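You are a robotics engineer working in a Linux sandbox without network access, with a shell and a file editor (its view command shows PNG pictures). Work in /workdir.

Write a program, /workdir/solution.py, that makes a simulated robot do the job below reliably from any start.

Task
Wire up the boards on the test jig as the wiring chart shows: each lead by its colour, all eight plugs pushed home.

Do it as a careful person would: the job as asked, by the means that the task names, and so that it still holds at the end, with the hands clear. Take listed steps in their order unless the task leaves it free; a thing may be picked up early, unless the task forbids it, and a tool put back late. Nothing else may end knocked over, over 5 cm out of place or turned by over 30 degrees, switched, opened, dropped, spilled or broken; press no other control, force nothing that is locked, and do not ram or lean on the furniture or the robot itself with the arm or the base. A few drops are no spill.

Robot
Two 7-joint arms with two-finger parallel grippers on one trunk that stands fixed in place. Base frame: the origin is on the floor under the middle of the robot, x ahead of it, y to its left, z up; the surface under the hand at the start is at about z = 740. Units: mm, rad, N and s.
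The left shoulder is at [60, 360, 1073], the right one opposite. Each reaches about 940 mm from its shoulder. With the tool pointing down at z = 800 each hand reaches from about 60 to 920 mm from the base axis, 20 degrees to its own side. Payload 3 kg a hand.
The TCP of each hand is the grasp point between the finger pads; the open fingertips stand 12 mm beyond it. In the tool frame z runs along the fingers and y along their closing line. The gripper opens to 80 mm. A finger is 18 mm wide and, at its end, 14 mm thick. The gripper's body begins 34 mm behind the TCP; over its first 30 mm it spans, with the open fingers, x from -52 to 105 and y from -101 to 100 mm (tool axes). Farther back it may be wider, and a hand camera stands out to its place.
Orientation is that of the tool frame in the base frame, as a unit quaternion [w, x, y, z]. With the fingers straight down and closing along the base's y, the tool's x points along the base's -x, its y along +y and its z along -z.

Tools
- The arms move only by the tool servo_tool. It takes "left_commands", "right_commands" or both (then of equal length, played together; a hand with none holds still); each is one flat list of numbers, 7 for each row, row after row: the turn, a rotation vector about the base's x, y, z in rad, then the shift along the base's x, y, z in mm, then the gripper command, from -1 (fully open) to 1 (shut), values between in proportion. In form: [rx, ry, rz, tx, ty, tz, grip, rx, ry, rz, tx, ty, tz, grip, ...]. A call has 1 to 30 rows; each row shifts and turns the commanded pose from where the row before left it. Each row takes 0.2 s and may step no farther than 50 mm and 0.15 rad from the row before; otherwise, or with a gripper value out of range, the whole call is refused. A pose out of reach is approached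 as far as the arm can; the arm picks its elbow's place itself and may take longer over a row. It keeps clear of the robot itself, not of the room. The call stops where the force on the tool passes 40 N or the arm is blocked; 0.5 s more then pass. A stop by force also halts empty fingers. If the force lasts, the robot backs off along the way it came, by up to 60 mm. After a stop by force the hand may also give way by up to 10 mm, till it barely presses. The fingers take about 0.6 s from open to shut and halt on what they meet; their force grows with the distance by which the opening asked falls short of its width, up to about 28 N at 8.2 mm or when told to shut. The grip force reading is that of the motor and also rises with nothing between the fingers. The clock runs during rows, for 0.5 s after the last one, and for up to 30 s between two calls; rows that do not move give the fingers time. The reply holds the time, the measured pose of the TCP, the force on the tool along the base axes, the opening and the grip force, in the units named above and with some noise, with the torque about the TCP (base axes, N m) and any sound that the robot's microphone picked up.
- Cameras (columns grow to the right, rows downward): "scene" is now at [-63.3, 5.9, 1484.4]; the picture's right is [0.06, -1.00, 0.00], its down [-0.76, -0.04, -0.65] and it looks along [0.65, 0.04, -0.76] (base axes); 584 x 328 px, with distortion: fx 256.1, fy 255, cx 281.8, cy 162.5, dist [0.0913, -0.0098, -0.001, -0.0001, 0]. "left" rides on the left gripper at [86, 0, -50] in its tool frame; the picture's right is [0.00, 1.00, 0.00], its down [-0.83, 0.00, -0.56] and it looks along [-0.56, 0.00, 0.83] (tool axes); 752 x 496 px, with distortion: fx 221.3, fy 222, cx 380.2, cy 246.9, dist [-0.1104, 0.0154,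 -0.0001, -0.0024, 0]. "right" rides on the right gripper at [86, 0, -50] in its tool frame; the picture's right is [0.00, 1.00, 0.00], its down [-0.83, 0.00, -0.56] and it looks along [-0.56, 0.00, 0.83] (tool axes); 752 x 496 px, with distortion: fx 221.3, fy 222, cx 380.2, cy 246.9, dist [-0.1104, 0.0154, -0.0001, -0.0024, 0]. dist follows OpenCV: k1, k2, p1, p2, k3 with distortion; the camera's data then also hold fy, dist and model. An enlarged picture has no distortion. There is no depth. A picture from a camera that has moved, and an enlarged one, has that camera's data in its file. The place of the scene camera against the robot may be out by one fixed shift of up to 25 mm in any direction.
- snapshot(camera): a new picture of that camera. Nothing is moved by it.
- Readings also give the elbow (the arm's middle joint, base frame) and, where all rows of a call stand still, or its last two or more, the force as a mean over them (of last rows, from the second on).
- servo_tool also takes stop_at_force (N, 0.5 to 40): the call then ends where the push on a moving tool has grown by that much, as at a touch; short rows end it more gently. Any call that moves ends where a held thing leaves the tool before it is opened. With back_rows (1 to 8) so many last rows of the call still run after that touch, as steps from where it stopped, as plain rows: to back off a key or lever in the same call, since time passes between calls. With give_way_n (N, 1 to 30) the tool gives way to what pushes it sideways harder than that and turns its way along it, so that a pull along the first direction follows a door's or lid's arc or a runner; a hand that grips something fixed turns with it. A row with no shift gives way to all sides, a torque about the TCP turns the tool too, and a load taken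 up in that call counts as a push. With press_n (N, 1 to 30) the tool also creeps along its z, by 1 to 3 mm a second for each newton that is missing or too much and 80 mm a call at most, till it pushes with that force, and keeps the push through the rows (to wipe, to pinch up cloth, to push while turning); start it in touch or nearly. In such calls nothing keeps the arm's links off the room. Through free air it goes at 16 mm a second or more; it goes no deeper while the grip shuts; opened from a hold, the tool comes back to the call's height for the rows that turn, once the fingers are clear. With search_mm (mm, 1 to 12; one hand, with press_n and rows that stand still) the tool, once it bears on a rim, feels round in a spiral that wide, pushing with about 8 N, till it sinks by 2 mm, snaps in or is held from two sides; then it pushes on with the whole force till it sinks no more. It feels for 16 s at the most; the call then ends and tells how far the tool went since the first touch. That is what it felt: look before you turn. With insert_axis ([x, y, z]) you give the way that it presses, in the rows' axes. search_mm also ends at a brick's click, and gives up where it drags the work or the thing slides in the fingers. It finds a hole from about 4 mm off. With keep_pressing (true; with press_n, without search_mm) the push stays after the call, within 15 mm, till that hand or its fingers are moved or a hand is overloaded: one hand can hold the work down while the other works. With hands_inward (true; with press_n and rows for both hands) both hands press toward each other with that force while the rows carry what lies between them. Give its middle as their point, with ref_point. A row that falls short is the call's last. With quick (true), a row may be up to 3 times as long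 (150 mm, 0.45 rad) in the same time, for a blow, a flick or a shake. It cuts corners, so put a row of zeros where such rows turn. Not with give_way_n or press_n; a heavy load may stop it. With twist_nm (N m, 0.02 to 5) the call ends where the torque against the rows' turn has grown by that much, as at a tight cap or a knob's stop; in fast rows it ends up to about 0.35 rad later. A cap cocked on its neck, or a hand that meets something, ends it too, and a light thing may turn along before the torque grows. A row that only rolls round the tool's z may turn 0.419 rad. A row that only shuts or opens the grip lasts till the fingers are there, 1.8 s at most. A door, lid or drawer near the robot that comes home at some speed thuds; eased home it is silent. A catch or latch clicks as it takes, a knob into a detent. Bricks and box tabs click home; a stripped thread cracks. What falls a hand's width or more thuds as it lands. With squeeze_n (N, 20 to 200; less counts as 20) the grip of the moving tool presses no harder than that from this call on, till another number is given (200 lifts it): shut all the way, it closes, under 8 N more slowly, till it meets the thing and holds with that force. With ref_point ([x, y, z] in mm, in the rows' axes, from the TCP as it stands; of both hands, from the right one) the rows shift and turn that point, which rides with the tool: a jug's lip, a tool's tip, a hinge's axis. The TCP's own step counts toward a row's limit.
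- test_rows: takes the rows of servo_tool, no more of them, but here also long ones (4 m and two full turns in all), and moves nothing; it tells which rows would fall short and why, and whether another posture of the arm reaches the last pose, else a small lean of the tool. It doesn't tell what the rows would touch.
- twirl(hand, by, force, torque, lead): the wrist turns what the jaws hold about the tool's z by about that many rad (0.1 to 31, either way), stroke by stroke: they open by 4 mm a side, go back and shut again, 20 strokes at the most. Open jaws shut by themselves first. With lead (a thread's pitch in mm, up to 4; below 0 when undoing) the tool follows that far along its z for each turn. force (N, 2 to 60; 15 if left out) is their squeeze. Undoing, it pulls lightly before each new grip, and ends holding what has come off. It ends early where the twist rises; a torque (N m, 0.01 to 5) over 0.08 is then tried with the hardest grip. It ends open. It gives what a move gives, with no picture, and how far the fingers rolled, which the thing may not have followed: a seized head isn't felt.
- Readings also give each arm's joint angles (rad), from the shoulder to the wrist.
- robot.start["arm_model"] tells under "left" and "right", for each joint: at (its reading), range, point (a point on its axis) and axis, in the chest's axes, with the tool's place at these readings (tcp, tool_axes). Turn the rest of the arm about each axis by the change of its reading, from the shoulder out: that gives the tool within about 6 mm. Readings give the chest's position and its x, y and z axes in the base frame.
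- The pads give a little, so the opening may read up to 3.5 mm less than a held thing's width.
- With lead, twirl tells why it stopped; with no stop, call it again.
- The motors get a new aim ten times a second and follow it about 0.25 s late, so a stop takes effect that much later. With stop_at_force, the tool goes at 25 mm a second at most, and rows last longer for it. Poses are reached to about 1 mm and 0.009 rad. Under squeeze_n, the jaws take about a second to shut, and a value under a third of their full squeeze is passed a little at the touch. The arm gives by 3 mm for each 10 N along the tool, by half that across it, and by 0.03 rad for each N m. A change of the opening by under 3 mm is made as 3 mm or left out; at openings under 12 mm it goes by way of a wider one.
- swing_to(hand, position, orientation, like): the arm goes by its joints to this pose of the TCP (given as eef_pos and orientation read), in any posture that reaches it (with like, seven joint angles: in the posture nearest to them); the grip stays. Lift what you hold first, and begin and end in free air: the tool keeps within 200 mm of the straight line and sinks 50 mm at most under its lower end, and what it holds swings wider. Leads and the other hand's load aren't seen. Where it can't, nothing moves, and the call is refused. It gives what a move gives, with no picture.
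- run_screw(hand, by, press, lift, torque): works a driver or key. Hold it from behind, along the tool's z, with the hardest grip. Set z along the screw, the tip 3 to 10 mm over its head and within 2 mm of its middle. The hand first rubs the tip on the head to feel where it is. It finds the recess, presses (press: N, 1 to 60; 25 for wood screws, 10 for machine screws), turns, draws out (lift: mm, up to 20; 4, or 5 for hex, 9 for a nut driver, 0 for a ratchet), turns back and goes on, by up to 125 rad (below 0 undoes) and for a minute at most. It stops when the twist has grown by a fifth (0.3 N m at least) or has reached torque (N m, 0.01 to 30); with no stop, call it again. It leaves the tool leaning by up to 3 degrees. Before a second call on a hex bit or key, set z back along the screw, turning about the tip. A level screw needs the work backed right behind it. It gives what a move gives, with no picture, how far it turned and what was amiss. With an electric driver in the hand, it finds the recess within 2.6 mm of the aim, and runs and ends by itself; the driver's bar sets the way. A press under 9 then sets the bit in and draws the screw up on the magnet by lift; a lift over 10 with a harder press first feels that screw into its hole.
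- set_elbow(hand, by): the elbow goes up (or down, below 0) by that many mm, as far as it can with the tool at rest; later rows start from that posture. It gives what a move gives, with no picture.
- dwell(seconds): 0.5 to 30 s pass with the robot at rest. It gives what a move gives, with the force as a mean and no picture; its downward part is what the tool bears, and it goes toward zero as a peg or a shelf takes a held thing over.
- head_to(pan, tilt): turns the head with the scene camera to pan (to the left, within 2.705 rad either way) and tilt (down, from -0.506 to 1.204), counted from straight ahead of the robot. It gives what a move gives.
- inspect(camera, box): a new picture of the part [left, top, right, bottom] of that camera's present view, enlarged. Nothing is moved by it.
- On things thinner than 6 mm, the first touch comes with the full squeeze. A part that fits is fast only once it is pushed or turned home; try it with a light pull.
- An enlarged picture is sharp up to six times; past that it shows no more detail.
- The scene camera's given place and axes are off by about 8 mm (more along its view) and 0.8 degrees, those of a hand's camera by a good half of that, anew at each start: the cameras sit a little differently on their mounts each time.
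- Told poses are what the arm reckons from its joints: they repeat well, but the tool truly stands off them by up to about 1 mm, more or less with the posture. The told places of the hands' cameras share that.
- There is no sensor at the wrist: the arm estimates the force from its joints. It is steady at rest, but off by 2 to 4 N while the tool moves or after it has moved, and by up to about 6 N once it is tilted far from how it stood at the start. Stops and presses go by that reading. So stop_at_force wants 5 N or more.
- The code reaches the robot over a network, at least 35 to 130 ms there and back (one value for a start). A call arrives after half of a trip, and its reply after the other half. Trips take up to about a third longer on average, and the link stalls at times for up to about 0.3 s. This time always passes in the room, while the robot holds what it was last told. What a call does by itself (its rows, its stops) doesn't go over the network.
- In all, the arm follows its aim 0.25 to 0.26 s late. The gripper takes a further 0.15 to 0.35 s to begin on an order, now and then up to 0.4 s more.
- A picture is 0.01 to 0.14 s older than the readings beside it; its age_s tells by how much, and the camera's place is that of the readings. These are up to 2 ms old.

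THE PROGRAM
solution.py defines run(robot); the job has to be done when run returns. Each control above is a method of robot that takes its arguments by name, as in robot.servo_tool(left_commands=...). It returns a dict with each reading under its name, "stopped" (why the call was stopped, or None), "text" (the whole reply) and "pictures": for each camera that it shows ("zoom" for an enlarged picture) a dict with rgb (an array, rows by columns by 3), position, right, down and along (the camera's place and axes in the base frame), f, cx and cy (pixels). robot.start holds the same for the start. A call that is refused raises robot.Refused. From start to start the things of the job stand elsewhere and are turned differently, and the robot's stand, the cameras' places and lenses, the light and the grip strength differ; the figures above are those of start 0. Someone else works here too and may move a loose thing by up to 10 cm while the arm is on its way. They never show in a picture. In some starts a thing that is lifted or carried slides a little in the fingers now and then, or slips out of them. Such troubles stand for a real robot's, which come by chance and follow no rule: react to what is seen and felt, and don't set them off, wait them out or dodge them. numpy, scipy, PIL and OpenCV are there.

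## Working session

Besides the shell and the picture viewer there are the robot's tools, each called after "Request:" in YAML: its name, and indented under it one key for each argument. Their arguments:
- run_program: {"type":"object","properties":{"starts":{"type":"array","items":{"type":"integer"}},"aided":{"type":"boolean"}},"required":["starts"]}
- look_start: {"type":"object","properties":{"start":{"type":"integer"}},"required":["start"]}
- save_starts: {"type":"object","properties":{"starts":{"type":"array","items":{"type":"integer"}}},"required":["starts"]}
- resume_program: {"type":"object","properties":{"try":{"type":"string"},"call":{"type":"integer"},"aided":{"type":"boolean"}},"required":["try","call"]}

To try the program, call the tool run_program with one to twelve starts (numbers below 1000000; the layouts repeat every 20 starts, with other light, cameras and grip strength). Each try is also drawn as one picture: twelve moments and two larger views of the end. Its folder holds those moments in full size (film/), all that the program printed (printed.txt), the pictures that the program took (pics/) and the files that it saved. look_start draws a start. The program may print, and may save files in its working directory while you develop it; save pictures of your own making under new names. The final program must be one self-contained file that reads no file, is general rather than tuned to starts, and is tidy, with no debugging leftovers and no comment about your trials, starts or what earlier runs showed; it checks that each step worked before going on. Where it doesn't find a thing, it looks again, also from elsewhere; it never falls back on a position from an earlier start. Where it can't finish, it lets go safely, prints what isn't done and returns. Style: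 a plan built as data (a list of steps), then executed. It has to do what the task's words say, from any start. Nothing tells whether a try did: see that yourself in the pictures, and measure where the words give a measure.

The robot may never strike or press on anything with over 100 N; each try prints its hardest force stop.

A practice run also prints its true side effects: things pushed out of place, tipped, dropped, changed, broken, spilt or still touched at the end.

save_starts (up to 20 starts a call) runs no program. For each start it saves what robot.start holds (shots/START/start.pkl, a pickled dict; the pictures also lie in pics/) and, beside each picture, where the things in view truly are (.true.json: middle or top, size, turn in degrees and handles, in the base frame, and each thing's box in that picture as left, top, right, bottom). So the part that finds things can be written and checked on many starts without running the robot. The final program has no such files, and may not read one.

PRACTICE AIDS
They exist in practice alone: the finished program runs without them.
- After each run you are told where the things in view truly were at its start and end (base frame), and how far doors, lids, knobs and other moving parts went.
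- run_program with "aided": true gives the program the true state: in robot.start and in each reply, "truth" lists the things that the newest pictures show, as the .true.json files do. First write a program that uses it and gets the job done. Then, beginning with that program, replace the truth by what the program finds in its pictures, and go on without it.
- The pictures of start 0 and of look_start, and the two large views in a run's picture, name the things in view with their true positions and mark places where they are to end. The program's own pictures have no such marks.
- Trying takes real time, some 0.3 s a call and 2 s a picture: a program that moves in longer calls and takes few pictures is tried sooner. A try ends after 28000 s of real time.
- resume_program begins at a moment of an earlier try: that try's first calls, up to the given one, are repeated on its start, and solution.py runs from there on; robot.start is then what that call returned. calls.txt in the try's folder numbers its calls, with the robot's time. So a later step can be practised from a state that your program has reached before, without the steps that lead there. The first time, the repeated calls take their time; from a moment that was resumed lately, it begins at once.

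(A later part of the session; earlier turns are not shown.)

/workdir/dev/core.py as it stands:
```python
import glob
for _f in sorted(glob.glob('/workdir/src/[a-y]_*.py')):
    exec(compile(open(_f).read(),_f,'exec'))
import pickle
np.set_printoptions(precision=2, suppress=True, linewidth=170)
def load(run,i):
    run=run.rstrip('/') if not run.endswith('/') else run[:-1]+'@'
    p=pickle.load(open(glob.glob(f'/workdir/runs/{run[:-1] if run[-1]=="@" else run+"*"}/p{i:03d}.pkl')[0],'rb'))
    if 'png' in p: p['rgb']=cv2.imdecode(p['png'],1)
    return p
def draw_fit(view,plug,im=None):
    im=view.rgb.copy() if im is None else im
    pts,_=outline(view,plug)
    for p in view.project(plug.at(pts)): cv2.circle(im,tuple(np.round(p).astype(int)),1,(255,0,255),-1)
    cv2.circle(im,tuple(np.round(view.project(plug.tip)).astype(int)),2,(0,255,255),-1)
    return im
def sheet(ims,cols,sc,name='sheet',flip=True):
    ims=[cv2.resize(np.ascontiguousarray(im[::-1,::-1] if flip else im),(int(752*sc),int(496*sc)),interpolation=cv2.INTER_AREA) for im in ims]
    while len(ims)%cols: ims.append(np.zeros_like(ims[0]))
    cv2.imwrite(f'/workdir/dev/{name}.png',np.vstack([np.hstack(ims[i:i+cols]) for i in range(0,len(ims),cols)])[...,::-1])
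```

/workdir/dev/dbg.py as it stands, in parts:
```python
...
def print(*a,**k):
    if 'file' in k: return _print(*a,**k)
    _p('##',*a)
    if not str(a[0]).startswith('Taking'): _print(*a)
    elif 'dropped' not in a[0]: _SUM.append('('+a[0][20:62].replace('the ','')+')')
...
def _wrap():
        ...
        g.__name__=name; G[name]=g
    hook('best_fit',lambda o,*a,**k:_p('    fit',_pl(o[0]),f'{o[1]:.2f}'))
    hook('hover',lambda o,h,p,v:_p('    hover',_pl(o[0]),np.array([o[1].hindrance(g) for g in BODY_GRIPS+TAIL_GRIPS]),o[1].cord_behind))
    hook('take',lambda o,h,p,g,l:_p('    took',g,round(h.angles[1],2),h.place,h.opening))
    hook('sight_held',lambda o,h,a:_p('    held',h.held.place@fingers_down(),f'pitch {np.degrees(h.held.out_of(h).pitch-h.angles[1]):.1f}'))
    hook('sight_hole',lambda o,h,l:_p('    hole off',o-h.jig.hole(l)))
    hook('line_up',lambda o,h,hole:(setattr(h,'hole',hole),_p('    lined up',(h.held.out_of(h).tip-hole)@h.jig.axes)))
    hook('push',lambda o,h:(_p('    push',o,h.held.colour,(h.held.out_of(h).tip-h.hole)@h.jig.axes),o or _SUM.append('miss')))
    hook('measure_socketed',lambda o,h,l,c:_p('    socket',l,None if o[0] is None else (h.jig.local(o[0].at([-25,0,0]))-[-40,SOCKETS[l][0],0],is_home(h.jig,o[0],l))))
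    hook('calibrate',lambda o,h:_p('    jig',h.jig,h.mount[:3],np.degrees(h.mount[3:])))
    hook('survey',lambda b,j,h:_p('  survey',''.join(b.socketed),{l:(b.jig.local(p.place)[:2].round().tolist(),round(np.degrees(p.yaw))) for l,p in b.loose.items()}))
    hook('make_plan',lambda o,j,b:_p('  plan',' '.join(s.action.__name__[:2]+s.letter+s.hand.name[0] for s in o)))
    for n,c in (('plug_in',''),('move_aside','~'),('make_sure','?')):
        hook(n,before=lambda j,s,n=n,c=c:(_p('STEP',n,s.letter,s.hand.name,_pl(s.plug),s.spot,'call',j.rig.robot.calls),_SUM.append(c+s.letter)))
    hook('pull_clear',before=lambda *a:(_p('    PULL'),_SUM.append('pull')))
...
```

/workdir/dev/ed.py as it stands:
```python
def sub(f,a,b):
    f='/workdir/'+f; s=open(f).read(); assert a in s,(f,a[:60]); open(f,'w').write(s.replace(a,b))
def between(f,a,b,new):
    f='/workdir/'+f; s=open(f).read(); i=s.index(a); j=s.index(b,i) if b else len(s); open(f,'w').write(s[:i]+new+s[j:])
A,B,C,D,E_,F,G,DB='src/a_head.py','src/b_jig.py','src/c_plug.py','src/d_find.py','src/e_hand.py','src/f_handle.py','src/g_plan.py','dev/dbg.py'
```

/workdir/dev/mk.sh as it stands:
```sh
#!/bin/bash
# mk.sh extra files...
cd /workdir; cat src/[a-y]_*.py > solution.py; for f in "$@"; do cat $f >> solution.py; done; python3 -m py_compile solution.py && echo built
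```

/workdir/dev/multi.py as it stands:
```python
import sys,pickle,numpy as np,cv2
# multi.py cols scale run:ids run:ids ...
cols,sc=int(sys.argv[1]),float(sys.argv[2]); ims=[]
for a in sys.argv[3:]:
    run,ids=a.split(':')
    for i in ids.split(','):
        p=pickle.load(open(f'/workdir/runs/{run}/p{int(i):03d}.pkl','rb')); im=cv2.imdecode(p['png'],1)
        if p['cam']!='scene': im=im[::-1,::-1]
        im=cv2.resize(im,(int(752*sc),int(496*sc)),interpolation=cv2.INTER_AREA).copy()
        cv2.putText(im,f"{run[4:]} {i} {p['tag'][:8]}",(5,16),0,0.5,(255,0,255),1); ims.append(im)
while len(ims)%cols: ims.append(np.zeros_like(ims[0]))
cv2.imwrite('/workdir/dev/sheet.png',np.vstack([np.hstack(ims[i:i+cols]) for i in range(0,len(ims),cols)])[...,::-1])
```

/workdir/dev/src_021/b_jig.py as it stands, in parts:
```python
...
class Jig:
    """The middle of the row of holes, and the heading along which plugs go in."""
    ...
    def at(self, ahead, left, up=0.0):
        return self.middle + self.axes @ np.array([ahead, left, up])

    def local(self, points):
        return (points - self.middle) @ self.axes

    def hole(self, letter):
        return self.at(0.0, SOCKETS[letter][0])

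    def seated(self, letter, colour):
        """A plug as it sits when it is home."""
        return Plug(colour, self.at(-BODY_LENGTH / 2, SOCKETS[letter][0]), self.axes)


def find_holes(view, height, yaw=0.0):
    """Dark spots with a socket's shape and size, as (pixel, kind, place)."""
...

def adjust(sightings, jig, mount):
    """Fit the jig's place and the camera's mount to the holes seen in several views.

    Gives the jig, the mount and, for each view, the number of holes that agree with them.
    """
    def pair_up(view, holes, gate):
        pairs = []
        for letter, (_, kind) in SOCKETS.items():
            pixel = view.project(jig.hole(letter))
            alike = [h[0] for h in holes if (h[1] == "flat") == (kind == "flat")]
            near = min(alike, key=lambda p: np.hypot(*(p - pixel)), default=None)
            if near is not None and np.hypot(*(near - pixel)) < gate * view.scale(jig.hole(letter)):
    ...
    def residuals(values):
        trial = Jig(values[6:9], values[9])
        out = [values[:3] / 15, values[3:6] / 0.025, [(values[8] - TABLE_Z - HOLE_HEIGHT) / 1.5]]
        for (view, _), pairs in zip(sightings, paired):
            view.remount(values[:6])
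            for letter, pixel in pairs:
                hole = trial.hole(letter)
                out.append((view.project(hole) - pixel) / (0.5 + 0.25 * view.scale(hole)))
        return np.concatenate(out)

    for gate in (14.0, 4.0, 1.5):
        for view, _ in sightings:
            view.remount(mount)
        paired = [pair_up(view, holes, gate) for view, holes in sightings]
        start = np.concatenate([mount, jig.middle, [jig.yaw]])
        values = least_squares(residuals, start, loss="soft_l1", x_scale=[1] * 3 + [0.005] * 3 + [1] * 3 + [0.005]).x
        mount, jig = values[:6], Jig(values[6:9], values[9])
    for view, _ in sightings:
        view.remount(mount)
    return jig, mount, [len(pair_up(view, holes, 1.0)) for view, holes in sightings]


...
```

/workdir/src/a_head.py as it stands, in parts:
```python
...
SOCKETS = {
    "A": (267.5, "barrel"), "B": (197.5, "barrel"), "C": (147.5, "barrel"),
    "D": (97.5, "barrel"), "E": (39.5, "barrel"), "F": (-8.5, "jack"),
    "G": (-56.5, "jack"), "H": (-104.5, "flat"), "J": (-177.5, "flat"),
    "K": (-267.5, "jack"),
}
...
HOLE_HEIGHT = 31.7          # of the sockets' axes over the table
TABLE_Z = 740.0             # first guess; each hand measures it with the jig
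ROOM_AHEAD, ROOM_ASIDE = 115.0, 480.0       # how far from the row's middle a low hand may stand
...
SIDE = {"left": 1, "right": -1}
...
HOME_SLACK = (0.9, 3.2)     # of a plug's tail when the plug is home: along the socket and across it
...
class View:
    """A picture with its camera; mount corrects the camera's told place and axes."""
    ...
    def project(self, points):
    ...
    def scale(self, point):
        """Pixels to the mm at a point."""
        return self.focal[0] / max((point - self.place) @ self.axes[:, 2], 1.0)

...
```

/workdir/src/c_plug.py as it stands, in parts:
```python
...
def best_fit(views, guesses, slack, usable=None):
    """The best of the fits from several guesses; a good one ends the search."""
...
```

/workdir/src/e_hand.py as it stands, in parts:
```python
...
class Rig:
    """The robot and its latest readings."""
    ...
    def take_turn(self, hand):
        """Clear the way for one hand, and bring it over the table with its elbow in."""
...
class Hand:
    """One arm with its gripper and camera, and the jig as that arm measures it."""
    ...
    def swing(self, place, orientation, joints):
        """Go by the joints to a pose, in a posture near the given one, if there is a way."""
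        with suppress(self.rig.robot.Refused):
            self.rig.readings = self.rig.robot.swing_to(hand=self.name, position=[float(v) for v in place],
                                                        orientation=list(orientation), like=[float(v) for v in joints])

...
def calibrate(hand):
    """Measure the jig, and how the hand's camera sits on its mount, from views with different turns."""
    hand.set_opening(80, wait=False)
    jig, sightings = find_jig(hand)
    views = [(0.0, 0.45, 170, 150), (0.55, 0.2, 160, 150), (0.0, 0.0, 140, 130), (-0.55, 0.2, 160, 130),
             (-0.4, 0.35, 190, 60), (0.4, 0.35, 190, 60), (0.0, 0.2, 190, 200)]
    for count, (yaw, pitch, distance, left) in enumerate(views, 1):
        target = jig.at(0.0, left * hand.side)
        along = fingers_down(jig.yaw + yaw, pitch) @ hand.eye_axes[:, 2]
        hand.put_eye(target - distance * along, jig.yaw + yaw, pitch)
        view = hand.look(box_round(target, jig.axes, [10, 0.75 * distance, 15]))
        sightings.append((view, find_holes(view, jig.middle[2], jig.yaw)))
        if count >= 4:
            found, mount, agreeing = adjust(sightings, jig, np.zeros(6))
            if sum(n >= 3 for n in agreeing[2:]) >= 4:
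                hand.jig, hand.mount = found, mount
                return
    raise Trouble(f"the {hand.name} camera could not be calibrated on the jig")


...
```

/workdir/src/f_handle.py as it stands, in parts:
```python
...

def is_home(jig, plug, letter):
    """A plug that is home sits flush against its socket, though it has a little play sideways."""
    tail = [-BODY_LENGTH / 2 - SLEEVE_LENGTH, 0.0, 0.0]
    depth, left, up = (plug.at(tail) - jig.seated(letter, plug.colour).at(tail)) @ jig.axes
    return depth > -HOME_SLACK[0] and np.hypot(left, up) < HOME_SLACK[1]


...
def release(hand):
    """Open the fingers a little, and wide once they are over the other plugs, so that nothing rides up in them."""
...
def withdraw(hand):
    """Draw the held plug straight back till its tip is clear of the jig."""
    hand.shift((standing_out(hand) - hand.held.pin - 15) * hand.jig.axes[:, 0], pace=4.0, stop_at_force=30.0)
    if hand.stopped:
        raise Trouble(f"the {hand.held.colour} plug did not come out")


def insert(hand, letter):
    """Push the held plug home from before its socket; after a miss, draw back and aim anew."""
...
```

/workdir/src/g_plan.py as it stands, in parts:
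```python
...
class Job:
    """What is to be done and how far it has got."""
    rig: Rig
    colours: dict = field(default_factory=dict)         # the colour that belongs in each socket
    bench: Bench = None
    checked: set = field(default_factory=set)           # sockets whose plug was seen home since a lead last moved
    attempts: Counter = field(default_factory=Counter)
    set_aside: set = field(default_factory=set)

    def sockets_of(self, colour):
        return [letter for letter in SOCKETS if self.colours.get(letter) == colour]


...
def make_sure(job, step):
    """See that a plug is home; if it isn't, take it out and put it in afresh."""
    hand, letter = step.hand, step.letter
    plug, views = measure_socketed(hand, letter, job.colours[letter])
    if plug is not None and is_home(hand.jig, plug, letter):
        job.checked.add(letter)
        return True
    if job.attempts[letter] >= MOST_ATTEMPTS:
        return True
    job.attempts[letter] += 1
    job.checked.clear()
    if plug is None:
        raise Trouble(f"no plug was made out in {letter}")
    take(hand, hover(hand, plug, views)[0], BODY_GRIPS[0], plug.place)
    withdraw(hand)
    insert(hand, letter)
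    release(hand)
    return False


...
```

```bash
cd /workdir/runs && grep -n "jig Jig" 026_start86/log.txt | cut -c1-200; grep -n "socket [A-K] " 026_start86/log.txt | cut -c1-80 | awk 'NR<10||NR>40'; grep -n "hole off\|push " 026_start86/log.txt | head -16 | cut -c1-100; grep -n -B6 -A2 "passed 40\|40 N\|force on the tool pass" 026_start86/log.txt | cut -c1-260 | head -20; for d in 02[2-6]_*; do echo $d $(grep "jig Jig" $d/log.txt | sed 's/.*middle=array(//; s/yaw=//; s/np.float64//' | awk '{printf "%s | ", $0}' | tr -s ' ' | cut -c1-250); done | sed 's/(\(-\?[0-9.]\{6\}\)[0-9e-]*))/\1/g' | grep -v "^025" | tail -22
```

```text
9:    jig Jig(middle=array([699.4,   6.3, 772.1]), yaw=np.float64(0.00033346794592073236)) [-0.1 -2.8 -2.7] [-0.3  0.1  0.3]
18:    jig Jig(middle=array([699.3,   6.7, 768.4]), yaw=np.float64(0.0016816508634970887)) [ 3.  -0.4 -1. ] [-0.  -0.2  0.3]
245:    socket A (array([ 0.5, -0.4,  1.2]), np.True_)
250:    socket C (array([ 0.4, -0.1,  0.6]), np.True_)
255:    socket D (array([0.2, 0.2, 1.9]), np.True_)
260:    socket E (array([0.4, 0.1, 0.7]), np.True_)
266:    socket G (array([-0.5, -1.6, -0.1]), np.True_)
271:    socket H (array([-1.2, -0.1,  0.6]), np.False_)
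296:    socket K (array([-1.2, -0.3, -0.4]), np.False_)
321:    socket K (array([-1.1, -0.8, -0.2]), np.False_)
346:    socket K (array([-1.2, -0.8, -0.1]), np.False_)
57:    hole off [-0.   0.  -0.8]
65:    push False blue [ 4.1 -0.1  3.4]
69:    hole off [ 0.  -0.1 -1. ]
77:    push True blue [ 7.2 -0.3  0.2]
93:    hole off [-0.   0.1 -0.7]
101:    push True blue [6.8 0.2 1.1]
117:    hole off [ 0.  -0.4 -0.9]
125:    push True green [13.2 -0.3 -1.7]
140:    hole off [-0.   0.2 -0.6]
148:    push True green [12.4 -0.4 -0.5]
165:    hole off [-0.   0.2  0.2]
171:    push True orange [ 9.9 -0.5  0.5]
186:    hole off [-0.   0.2  0.1]
193:    push True orange [ 9.7 -0.5 -0.4]
209:    hole off [-0.   0.1  0.3]
215:    push True yellow [10.  -0.4  0.4]
82-STEP plug_in J right blue [ 604.9 -174.8  743.5] y-18 p-0 [ 609.6 -173.5  743.7] call 110
83-  [pic 35 right look_from_both_sides call 112 t 205.6]
84-  [pic 36 right look_from_both_sides call 114 t 207.4]
85-    fit blue [ 604.5 -170.9  743. ] y-17 p0 1.00
86-  [pic 37 right hover call 116 t 209.5]
87-    hover blue [ 604.5 -170.7  743. ] y-17 p-0 [0. 0. 0. 0. 0. 0. 0. 0. 0. 0. 0. 0.] False
88:  [call 120 right [602.7, -170.3, 752.4] F [-1.0, -0.3, -0.4] open 21.5 ['stopped in row 1 (right hand): the force on the tool passed its limit at 40 N (the readings are from after the'] ]
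89-    took (-2.0, 7.0) 0.0 [ 602.7 -170.3  752.4] 21.5
90-  [pic 38 right sight_held call 123 t 221.5]
023_start40 [700. , 6.9, 771.7]), 0.0019 [ 2. -1. 5.9] [ 0. -0.1 0. ] | [700.4, 4.4, 773.1]), 4.4641 [-2.3 3.1 1.8] [ 0.6 0.3 -0.4] |
023_start41 [698.9, 6.8, 771.7]), 0.0012 [ 4.7 -0.3 -4.5] [ 0.2 -0.2 0.3] | [698.9, 5.1, 772.3]), 0.0027 [-2.5 4. 11.4] [0.2 0.3 0.1] |
023_start42 [749.6, 55.7, 771.2]), 0.0003 [-2.6 -3.3 11.7] [-0.2 -0. -0.1] | [749.9, 56.8, 771.9]), 0.0013 [ 2.6 -3. 13.4] [ 0.5 0.1 -0.5] |
023_start43 [749.9, 6.9, 772.9]), 0.0004 [-0.7 -1.5 3.9] [-0.1 0.2 0.2] | [749.4, 6.6, 772.6]), 0.0015 [ 3.8 -2.3 5.8] [ 0.5 -0.1 -0.2] |
023_start47 [749.5, 7.4, 771.6]), 0.0009 [ 1.9 3. -6.7] [ 0. 0.2 -0.1] | [749.9, 6.1, 772.5]), 0.0005 [-2.9 3.3 -3.5] [-0.2 -0.4 0.2] |
023_start48 [701. , 7.3, 772.2]), 0.0017 [-3. -0.5 -0.2] [-0.5 0.4 -0.4] | [699.5, 6.2, 773. ]), -8.6531 [-5.4 -3.5 -6.8] [ 0.6 -0.1 0.4] |
024_start49 [701.1, 56.8, 771.9]), 0.0024 [-2.2 -0.6 -6.9] [ 0.1 0.3 -0.1] | [699.7, 56. , 772.4]), 0.0004 [-0.8 1. 1.4] [ 1.2 -0.1 -0.4] |
024_start50 [699.5, 5.6, 771.7]), -0.0002 [ 6.3 1.4 -15.7] [-0. 0.6 -0.1] | [700.8, 5.5, 772.8]), -0.0011 [-0.4 2. -3. ] [-0. -0.1 -0.2] |
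024_start52 [800.1, 54.8, 772.6]), 0.0005 [3.1 1.3 0.4] [ 0.2 0.2 -0.1] | [800.2, 56.7, 772.3]), -1.3520 [-1.2 4.7 6.4] [ 0.3 0.1 -0.2] |
024_start54 [749.5, 5.6, 771.9]), 0.0010 [ 5. -0.3 1. ] [0.2 0.7 0.4] | [749.8, 6. , 772.2]), 0.0004 [ 2.1 3.4 -4.9] [0.3 0.3 0.3] |
024_start58 [699.2, 5.1, 772. ]), -1.1643 [ 2.2 2. -3.1] [ 0.2 -0.2 -0.2] | [700.4, 6.1, 772.5]), 0.0018 [ 0.5 -2.9 9.6] [ 0.2 -0.2 -0.1] |
024_start62 [751. , 57.1, 772.6]), 0.0016 [-6.1 0.4 -4.8] [-0.5 0.2 0. ] | [749.4, 56.1, 772. ]), 0.0004 [ 3.5 4.9 -3.6] [-0. -0.1 -0.6] |
024_start71 [699.6, 5.2, 771.7]), 0.0010 [ 0.7 -0.1 4.5] [-0.5 0.1 0. ] | [699.4, 6.5, 772. ]), 0.0019 [0.3 3.9 0.5] [-0.1 0.2 -0. ] |
024_start77 [700.4, 5.6, 771.5]), -0.0011 [-1.9 -2.1 -1.4] [ 0.2 -0. 0.4] | [699.2, 6.3, 771.7]), 0.0011 [4.2 1.9 2.7] [-0.3 -0.4 -0.2] |
026_start55 [698.8, 7.3, 771.8]), 0.0012 [ 0.5 -0.3 -0.1] [-0.2 -0.1 -0.1] | [699.8, 6. , 773.2]), 0.0010 [-0.6 3.2 -0.5] [-0.4 0.1 -0.1] |
026_start64 [599. , 55.7, 771.8]), -3.9760 [ 1.3 5. -4.7] [-0.5 0.2 -0.2] | [599.7, 56.1, 772.4]), 0.0011 [2.4 0.5 5.2] [ 0.2 -0.1 -0.1] |
026_start65 [650.6, 56.4, 772.1]), 0.0010 [1.3 1.3 6.7] [ 0.1 -0.1 0.4] | [649.3, 56.4, 773.5]), 0.0007 [-2.4 -2.5 -2.8] [ 0. 0. -0.2] |
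026_start72 [798.9, 56.5, 771.3]), 0.0013 [-1.3 -0.4 -1.3] [0.1 0.2 0.1] | [799.8, 55.4, 772.6]), 0.0011 [ 2.3 1.3 -0.9] [ 0.3 0.4 -0.1] |
026_start73 [799.2, 5. , 771.9]), -0.0010 [0.6 7.5 8.3] [-0.1 0. -0.1] | [800.6, 5.1, 771.5]), 0.0008 [-1.2 -1.6 4.9] [-0.2 -0.1 0.5] |
026_start76 [749.5, 6.2, 772.5]), 0.0003 [-0.9 -3.7 0.7] [ 0.2 0.7 -0.2] | [749.7, 5.4, 771.5]), 0.0002 [ 2. -5.8 5.9] [-0.1 0.5 -0.4] |
026_start79 [700.5, 6.7, 773.9]), 0.0011 [-3.4 -1.1 0.1] [-0.1 0.1 -0.1] | [698.1, 6.3, 771.8]), 0.0021 [ 0.6 -1.9 -1. ] [ 0.5 -0.3 -0.3] |
026_start86 [699.4, 6.3, 772.1]), 0.0003 [-0.1 -2.8 -2.7] [-0.3 0.1 0.3] | [699.3, 6.7, 768.4]), 0.0016 [ 3. -0.4 -1. ] [-0. -0.2 0.3] |grep: 025_start12/log.txt: No such file or directory
```

```bash
cd /workdir/dev && cat > t17.py <<'EOF'
exec(open('/workdir/dev/core.py').read())
import os,re,sys
def sightings_of(run,cam):
    f=f'cal_{run}_{cam}.pkl'
    if os.path.exists(f): return pickle.load(open(f,'rb'))
    ps=[p for p in (load(run+'/',i) for i in range(1,20)) if p['cam']==cam]
    jig=Jig(*[p for p in ps+[load(run+'/',i) for i in range(20,85,3)] if p['cam']==cam and p['jig'] is not None][0]['jig'])
    ps=[p for p in ps if p['tag'] in('find_jig','calibrate')]
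    out=[]
    for p in ps:
        v=View(p); hs=find_holes(v,771.7,0.0); p.pop('png'); p['rgb']=v.rgb=np.zeros(v.rgb.shape[:2]+(0,),np.uint8); out.append((v,hs))
    pickle.dump((out,jig),open(f,'wb')); return out,jig
if __name__=='__main__':
  for run,cam in (('026_start86','right'),('026_start79','left')):
    s,jig=sightings_of(run,cam)
    j,m,n=adjust(s,jig,np.zeros(6)); print(j,m[:3],np.degrees(m[3:]),n)
    for v,hs in s:
        r=[]
        for l in SOCKETS:
            px=v.project(j.hole(l)); sc=v.scale(j.hole(l))
            for h in hs:
                if np.hypot(*(h[0]-px))<3*sc: r.append(l+str(((h[0]-px)/sc).round(2)))
        print(v.picture['tag'],v.picture.get('age_s'),np.array(v.picture['state'][cam+'_joint angles']),' '.join(r))
EOF
python3 t17.py; python3 multi.py 3 0.55 026_start86:7,8,9,10,11,12
```

```text
Jig(middle=array([699.31,   6.69, 768.4 ]), yaw=np.float64(0.0016816530383569961)) [ 3.   -0.38 -1.03] [-0.01 -0.23  0.32] [7, 5, 4, 5, 3, 4]
find_jig 0.101 [ 0.24 -0.04  0.39  2.6  -0.71  0.34  1.27] A[-0.01 -0.24] B[-0.04 -0.17] C[ 0.04 -0.1 ] D[-0.1  -0.17] E[-0.1  -0.06] F[-0.05 -0.04] G[-0.1 -0.1]
find_jig 0.107 [ 0.24 -0.04  0.39  2.6  -0.71  0.34  1.27] F[-0.02  0.12] G[-0.02 -0.01] H[0.01 0.22] J[0.07 0.11] K[0.01 0.19]
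calibrate 0.107 [ 0.12  0.53  0.15  2.08 -1.08  0.2   1.26] G[ 0.94 -0.26] H[ 0.83 -0.32] J[ 0.7  -0.45] K[ 0.66 -0.66]
calibrate 0.097 [-0.32  0.71  0.65  1.9  -0.67  0.56  0.16] F[0.07 0.65] G[0.09 0.56] H[-0.07  0.4 ] J[-0.12  0.2 ] K[-0.1  -0.06]
calibrate 0.11 [-0.1   0.83  0.55  1.59 -0.53  0.87  0.63] G[-0.28 -0.04] H[-0.18 -0.09] J[-0.86 -0.26]
calibrate 0.11 [ 0.08  0.66  0.34  1.8  -0.6   0.67  1.35] F[-0.1   0.23] G[-0.07  0.15] H[0.07 0.09] J[-0.16  0.07]
Jig(middle=array([700.54,   6.72, 773.94]), yaw=np.float64(0.001136882987904245)) [-3.43 -1.07  0.13] [-0.1   0.07 -0.09] [6, 6, 5, 5, 4, 5]
find_jig 0.026 [ 0.86 -0.04 -0.24  2.59 -0.76  0.34  1.31] A[ 0.21 -0.06] B[ 0.04 -0.05] C[-0.01 -0.15] D[-0.04 -0.07] E[-0.18  0.06] F[-0.16 -0.04]
find_jig 0.016 [ 0.86 -0.04 -0.24  2.59 -0.76  0.34  1.31] E[-0.01  0.03] F[-0.01  0.05] G[-0.02  0.05] H[-0.04  0.13] J[0.02 0.07] K[0.04 0.08]
calibrate 0.016 [ 0.48  0.49 -0.21  2.17 -0.6   0.07  0.9 ] A[0.16 0.21] B[0.05 0.25] C[0.03 0.19] D[-0.08  0.19] E[-0.07  0.21]
calibrate 0.025 [ 0.42  0.57 -0.08  1.89 -0.22  0.57  1.09] A[-0.11 -0.12] B[-0.12 -0.01] C[-0.1 -0.1] D[-0.11 -0.13] E[-0.08 -0.02]
calibrate 0.045 [ 0.19  0.71  0.16  1.65 -0.14  0.79  0.4 ] B[0.   0.09] C[ 0.1  -0.08] D[ 0.21 -0.15] E[ 0.41 -0.12]
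calibrate 0.031 [ 0.01  0.58  0.31  1.95 -0.27  0.45 -0.06] B[-0.    0.08] C[-0.04 -0.02] D[-0.08 -0.06] E[ 0.01 -0.13] F[ 0.03 -0.28]
```

View /workdir/dev/sheet.png

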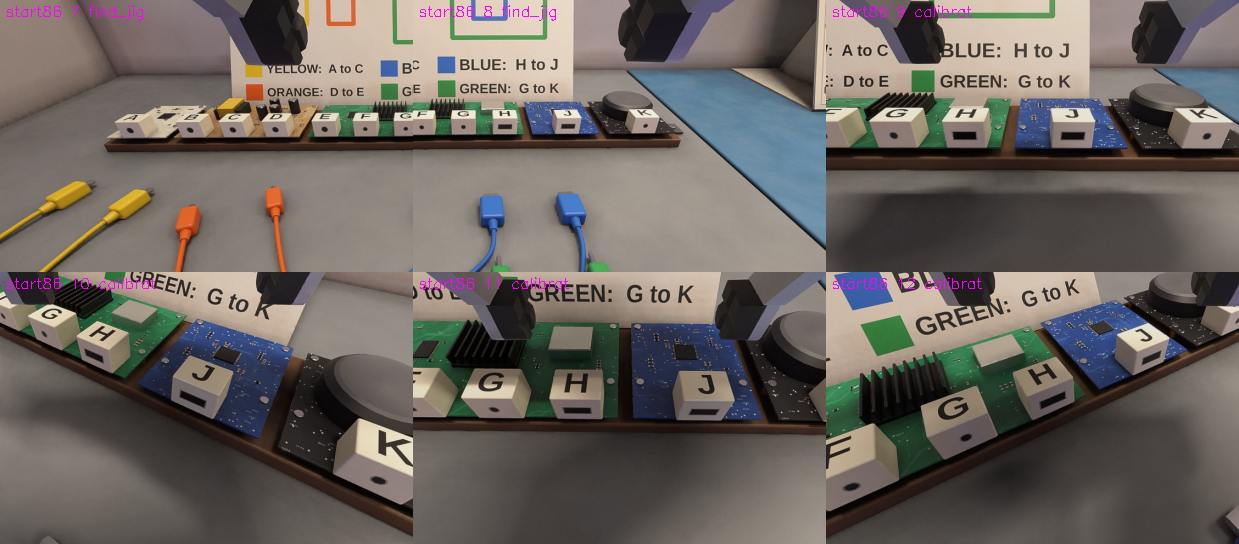

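```bash
cd /workdir/dev && cat > t18.py <<'EOF'
__name__='x'
exec(open('/workdir/dev/t17.py').read())
src=open('/workdir/src/b_jig.py').read()
W={'A':'yellow','C':'yellow','D':'orange','E':'orange','H':'blue','J':'blue','G':'green','K':'green'}
for run,cam in (('026_start86','right'),('026_start79','left'),('026_start79','right'),('026_start65','right'),('023_start40','right'),('026_start55','right'),('023_start43','left'),('024_start71','left')):
    s,jig=sightings_of(run,cam)
    log=open(f'/workdir/runs/{run}/log.txt').read()
    chk={}
    for m in re.finditer(r'STEP make_sure (\w) '+cam+r'.*\n(?:  \[swing.*\n)*  \[pic (\d+).*\n  \[pic (\d+)',log): chk.setdefault(m[1],(int(m[2]),int(m[3])))
    for sig in ('1.5','0.5','0.25'):
        ns=dict(globals()); exec(src.replace('HOLE_HEIGHT) / 1.5','HOLE_HEIGHT) / '+sig),ns)
        j,m,n=ns['adjust'](s,jig,np.zeros(6)); out=[]
        for l,ids in list(chk.items())[:4]:
            vs=[View(load(run+'/',i),m) for i in ids]; st=j.seated(l,W[l])
            q,a=best_fit(vs,[st],[5,2,2,.1,.1,.1]); out.append(l+str(j.local(q.at([-25,0,0]))[[0,2]].round(1)-[-40,0]))
        print(run[4:],cam[0],sig,j.middle.round(1),m[:3].round(1),n,*out)
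EOF
time python3 t18.py
```

```text
start86 r 1.5 [699.3   6.7 768.4] [ 3.  -0.4 -1. ] [7, 5, 4, 5, 3, 4] G[-0.5 -0.1] H[-1.2  0.6] K[-1.2 -0.4] J[-1.3  0.7]
start86 r 0.5 [699.3   6.7 770.6] [ 3.1  0.9 -2.5] [7, 5, 0, 5, 3, 4] G[ 0.  -0.3] H[-0.8  0.4] K[-0.8 -0.6] J[-0.9  0.5]
start86 r 0.25 [699.2   6.7 771.5] [ 3.2  1.5 -3.1] [7, 5, 0, 5, 3, 4] G[ 0.2 -0.4] H[-0.6  0.3] K[-0.6 -0.7] J[-0.8  0.4]
start79 l 1.5 [700.5   6.7 773.9] [-3.4 -1.1  0.1] [6, 6, 5, 5, 4, 5] E[0.4 0.4] D[0.4 1. ] C[0.5 0.9] A[0.6 0.8]
start79 l 0.5 [700.5   6.7 772.7] [-3.4 -1.8  0.9] [6, 6, 5, 5, 4, 5] E[0.2 0.6] D[0.2 1.1] C[0.2 1. ] A[0.3 1. ]
start79 l 0.25 [700.5   6.7 771.9] [-3.4 -2.3  1.4] [6, 6, 5, 5, 4, 5] E[0.  0.7] D[0.  1.2] C[0.  1.1] A[0.2 1.1]Traceback (most recent call last):
  File "/workdir/dev/t18.py", line 6, in <module>
    s,jig=sightings_of(run,cam)
          ~~~~~~~~~~~~^^^^^^^^^
  File "<string>", line 12, in sightings_of
_pickle.PicklingError: Can't pickle <class 'x.View'>: import of module 'x' failed

real	0m6.038s
user	0m5.809s
sys	0m0.225s
```

```bash
cd /workdir/dev && cat > probe.py <<'EOF'

def run(robot):
    np.set_printoptions(precision=2,suppress=True,linewidth=200)
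    rig=Rig(robot); ol=Hand.look
    def look(self,points):
        v=ol(self,points); p0=self.place; h0=find_holes(v,771.7)
        rig.readings=robot.dwell(seconds=1.0)
        w=ol(self,points); h1=find_holes(w,771.7)
        d=[min((b[2]-a[2] for b in h1),key=np.linalg.norm) for a in h0]
        print(self.name[0],round(v.picture['age_s'],2),'dpose',self.place-p0,'dcam',w.place-v.place,'dhole',np.median(d,0),'j6',rig.readings[self.name+'_joint angles'][5])
        return w
    Hand.look=look
    for n in ('left','right'):
        h=rig.hands[n]; rig.take_turn(h); calibrate(h); print(h.jig.middle,h.mount[:3])
EOF
./mk.sh dev/probe.py
```

```text
built
```

Request:
run_program:
  starts: [86]

```text
start 86: the program ran to its end; ended at 53 s after 51 calls; force stops 0; side effects: none; picture: runs/027_start86/film.png
truly, at the start (base frame, mm): yellow lead middle [506.0, 266.0, 743.0]; yellow plug middle [610.0, 281.0, 747.0], turned -102.0 degrees; yellow plug middle [595.0, 210.0, 747.0], turned -102.0 degrees; orange lead middle [492.0, 70.0, 743.0]; orange plug middle [570.0, 140.0, 747.0], turned -68.0 degrees; orange plug middle [598.0, 74.0, 747.0], turned -68.0 degrees; blue lead middle [494.0, -91.0, 743.0]; blue plug middle [583.0, -79.0, 747.0], turned -89.0 degrees; blue plug middle [584.0, -151.0, 747.0], turned -89.0 degrees; green lead middle [404.0, -122.0, 742.0]; green plug middle [504.0, -83.0, 747.0], turned -88.0 degrees; green plug middle [506.0, -155.0, 747.0], turned -88.0 degrees
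truly, at the end (base frame, mm): yellow lead middle [506.0, 266.0, 743.0]; yellow plug middle [610.0, 281.0, 747.0], turned -102.0 degrees; yellow plug middle [595.0, 210.0, 747.0], turned -102.0 degrees; orange lead middle [492.0, 70.0, 743.0]; orange plug middle [570.0, 140.0, 747.0], turned -68.0 degrees; orange plug middle [598.0, 74.0, 747.0], turned -68.0 degrees; blue lead middle [494.0, -91.0, 743.0]; blue plug middle [583.0, -79.0, 747.0], turned -89.0 degrees; blue plug middle [584.0, -151.0, 747.0], turned -89.0 degrees; green lead middle [404.0, -122.0, 742.0]; green plug middle [504.0, -83.0, 747.0], turned -88.0 degrees; green plug middle [506.0, -155.0, 747.0], turned -88.0 degrees; wiring chart middle [898.0, 4.0, 873.0], turned -90.0 degrees
l 0.1 dpose [-0.1  0.1  0.1] dcam [0.1 0.  0. ] dhole [ 0.08 -0.01  0.  ] j6 0.347
l 0.1 dpose [ 0.  -0.1 -0.1] dcam [0. 0. 0.] dhole [0.06 0.02 0.  ] j6 0.347
l 0.08 dpose [ 0.  -0.2  0.1] dcam [ 0.1 -0.2  0. ] dhole [-0.11  0.01  0.  ] j6 0.079
l 0.08 dpose [0. 0. 0.] dcam [-0.1  0.   0. ] dhole [-0.06  0.    0.  ] j6 0.569
l 0.1 dpose [0. 0. 0.] dcam [0. 0. 0.] dhole [0.02 0.01 0.  ] j6 0.791
l 0.1 dpose [ 0.  -0.1  0. ] dcam [ 0.  -0.1  0. ] dhole [ 0.01 -0.04  0.  ] j6 0.457
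[699.3    6.31 771.89] [-0.26 -3.22 -2.71]
r 0.09 dpose [ 0.1 -0.1 -0.1] dcam [ 0.  -0.1  0.1] dhole [0.19 0.17 0.  ] j6 0.337
r 0.09 dpose [0. 0. 0.] dcam [ 0.   0.  -0.1] dhole [-0.16  0.03  0.  ] j6 0.337
r 0.09 dpose [0.  0.  0.1] dcam [0.1 0.1 0.1] dhole [-0.07 -0.18  0.  ] j6 0.166
r 0.08 dpose [0. 0. 0.] dcam [0. 0. 0.] dhole [-0.04 -0.03  0.  ] j6 0.522
r 0.1 dpose [0. 0. 0.] dcam [-0.1 -0.1  0. ] dhole [-0.07 -0.08  0.  ] j6 0.855
r 0.08 dpose [ 0.   0.1 -0.1] dcam [-0.1  0.1  0. ] dhole [0.03 0.06 0.  ] j6 0.663
[699.07   7.12 767.81] [ 3.36 -0.77 -0.86]
```

```bash
cd /workdir/dev && rm -f cal_*.pkl && sed -i "s/^if __name__=='__main__':/if len(sys.argv)>1:/" t17.py && cat > t18.py <<'EOF'
exec(open('/workdir/dev/t17.py').read())
src=open('/workdir/src/b_jig.py').read()
W={'A':'yellow','C':'yellow','D':'orange','E':'orange','H':'blue','J':'blue','G':'green','K':'green'}
ns=dict(globals()); exec(src.replace('HOLE_HEIGHT) / 1.5','HOLE_HEIGHT) / 0.25'),ns)
res={}
for run in ['026_start86','026_start79','026_start65','026_start55','026_start64','026_start72','026_start73','026_start76','024_start71','024_start50','024_start49','024_start58']:
  for cam in SIDE:
    s,jig=sightings_of(run,cam)
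    log=open(f'/workdir/runs/{run}/log.txt').read()
    chk={}
    for m in re.finditer(r'STEP make_sure (\w) '+cam+r'.*\n(?:  \[swing.*\n)*  \[pic (\d+).*\n  \[pic (\d+)',log): chk[m[1]]=(int(m[2]),int(m[3]))
    ls=[l for l in 'ADHK' if l in chk]; pics={l:[load(run+'/',i) for i in chk[l]] for l in ls}
    line=f'{run[9:]} {cam[0]} '
    for name,f,sel in (('old',adjust,s),('tight',ns['adjust'],s),('no3',ns['adjust'],s[:2]+s[3:]),('last3',ns['adjust'],s[3:])):
        j,m,n=f(sel,jig,np.zeros(6)); out=[]
        for l in ls:
            q,a=best_fit([View(p,m) for p in pics[l]],[j.seated(l,W[l])],[5,2,2,.1,.1,.1]); out.append(j.local(q.at([15,0,0]))-[0,SOCKETS[l][0],0])
        o=np.mean(out,0); res.setdefault(name,[]).append(o); line+=f'| {name} z{j.middle[2]-771.7:+.1f} {o[0]:+.1f} {o[1]:+.1f} {o[2]:+.1f} '
    if abs(res['old'][-1][0]-0.2)>0.3: print(line)
for k,v in res.items(): print(k,np.mean(v,0),np.std(v,0),np.min(v,0))
EOF
time python3 t18.py
```

```text
86 r | old z-3.3 -0.9 -1.0 -0.5 | tight z-0.2 -0.3 -1.0 -0.7 | no3 z-0.0 -0.3 -0.8 -0.9 | last3 z-0.0 +0.3 -0.5 -0.6 
79 l | old z+2.2 +0.5 -0.0 +0.1 | tight z+0.2 +0.1 -0.0 +0.3 | no3 z+0.1 +0.2 -0.0 +0.3 | last3 z+0.0 +0.1 +0.1 +0.1 
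73 r | old z-0.2 -0.4 -0.0 +0.5 | tight z-0.0 -0.3 -0.0 +0.5 | no3 z-0.0 -0.4 -0.0 +0.6 | last3 z-0.0 -0.2 -0.0 +0.5 
71 r | old z+0.2 -0.1 +0.0 -0.2 | tight z+0.0 -0.2 +0.0 -0.2 | no3 z+0.0 -0.1 +0.0 -0.2 | last3 z+0.0 -0.1 +0.0 -0.1 
old [ 0.16 -0.07  0.05] [0.31 0.26 0.19] [-0.93 -1.   -0.49]
tight [ 0.09 -0.07  0.08] [0.22 0.26 0.23] [-0.35 -0.97 -0.75]
no3 [ 0.1  -0.06  0.1 ] [0.21 0.22 0.27] [-0.39 -0.8  -0.95]
last3 [ 0.09 -0.1   0.1 ] [0.31 0.25 0.22] [-0.47 -0.66 -0.63]
real	0m47.313s
user	0m47.079s
sys	0m0.651s
```

```bash
cd /workdir/dev && cat > e13.py <<'EOF'
exec(open('ed.py').read())
sub(B,'''def adjust(sightings, jig, mount):
    """Fit the jig's place and the camera's mount to the holes seen in several views.

''','''def adjust(sightings, jig):
    """Fit the jig's place and the camera's mount to the holes seen in several views.

    Pictures tell the height poorly, so the table is held at TABLE_Z unless they clearly disagree.
''')
sub(B,"[(values[8] - TABLE_Z - HOLE_HEIGHT) / 1.5]]","[(trial.table - TABLE_Z) / doubt]]")
sub(B,'''    for gate in (14.0, 4.0, 1.5):
        for view, _ in sightings:
''','''    mount = np.zeros(6)
    for gate in (14.0, 4.0, 2.0):
        doubt = 0.25 if gate < 3 and abs(jig.table - TABLE_Z) < 6 else 1.5
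        for view, _ in sightings:
''')
sub(B,"pair_up(view, holes, 1.0)","pair_up(view, holes, 2.0)")
sub(E_,"adjust(sightings, jig, np.zeros(6))","adjust(sightings, jig)")
sub(E_,"views = [(0.0, 0.45, 170, 150),","views = [(0.0, 0.3, 180, 150),")
sub(A,"TABLE_Z = 740.0             # first guess; each hand measures it with the jig","TABLE_Z = 740.0")
sub(F,'''def is_home(jig, plug, letter):''','''def is_home(jig, plug, letter, leeway):''')
sub(F,"return depth > -HOME_SLACK[0] and np.hypot(left, up) < HOME_SLACK[1]","return depth > -HOME_SLACK[0] - leeway and np.hypot(left, up) < HOME_SLACK[1] + leeway")
sub(G,'''    set_aside: set = field(default_factory=set)
''','''    set_aside: set = field(default_factory=set)
    seated_again: set = field(default_factory=set)
''')
sub(G,'''    """See that a plug is home; if it isn't, take it out and put it in afresh."""
''','''    """See that a plug is home; if it isn't, take it out and put it in afresh.

    A small gap that still shows after the plug was felt to go home again is put down to the camera.
    """
''')
sub(G,"is_home(hand.jig, plug, letter):","is_home(hand.jig, plug, letter, 1.0 if letter in job.seated_again else 0.0):")
sub(G,'''    withdraw(hand)
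    insert(hand, letter)
    release(hand)
''','''    withdraw(hand)
    insert(hand, letter)
    release(hand)
    job.seated_again.add(letter)
''')
sub(DB,"is_home(h.jig,o[0],l)","is_home(h.jig,o[0],l,0)")
EOF
python3 e13.py; ./mk.sh dev/dbg.py; python3 - <<'EOF'
exec(open('/workdir/dev/t17.py').read())
for run,cam in (('026_start86','right'),('026_start79','left')):
    s,jig=sightings_of(run,cam); print(adjust(s,jig))
EOF
```

```text
built
(Jig(middle=array([699.24,   6.73, 771.53]), yaw=np.float64(0.002079387212187483)), array([ 3.16,  1.47, -3.12, -0.  , -0.  ,  0.01]), [7, 5, 4, 5, 3, 4])
(Jig(middle=array([700.55,   6.69, 771.89]), yaw=np.float64(0.0012479106541236685)), array([-3.43, -2.35,  1.41, -0.  ,  0.  , -0.  ]), [6, 6, 5, 5, 4, 5])
```

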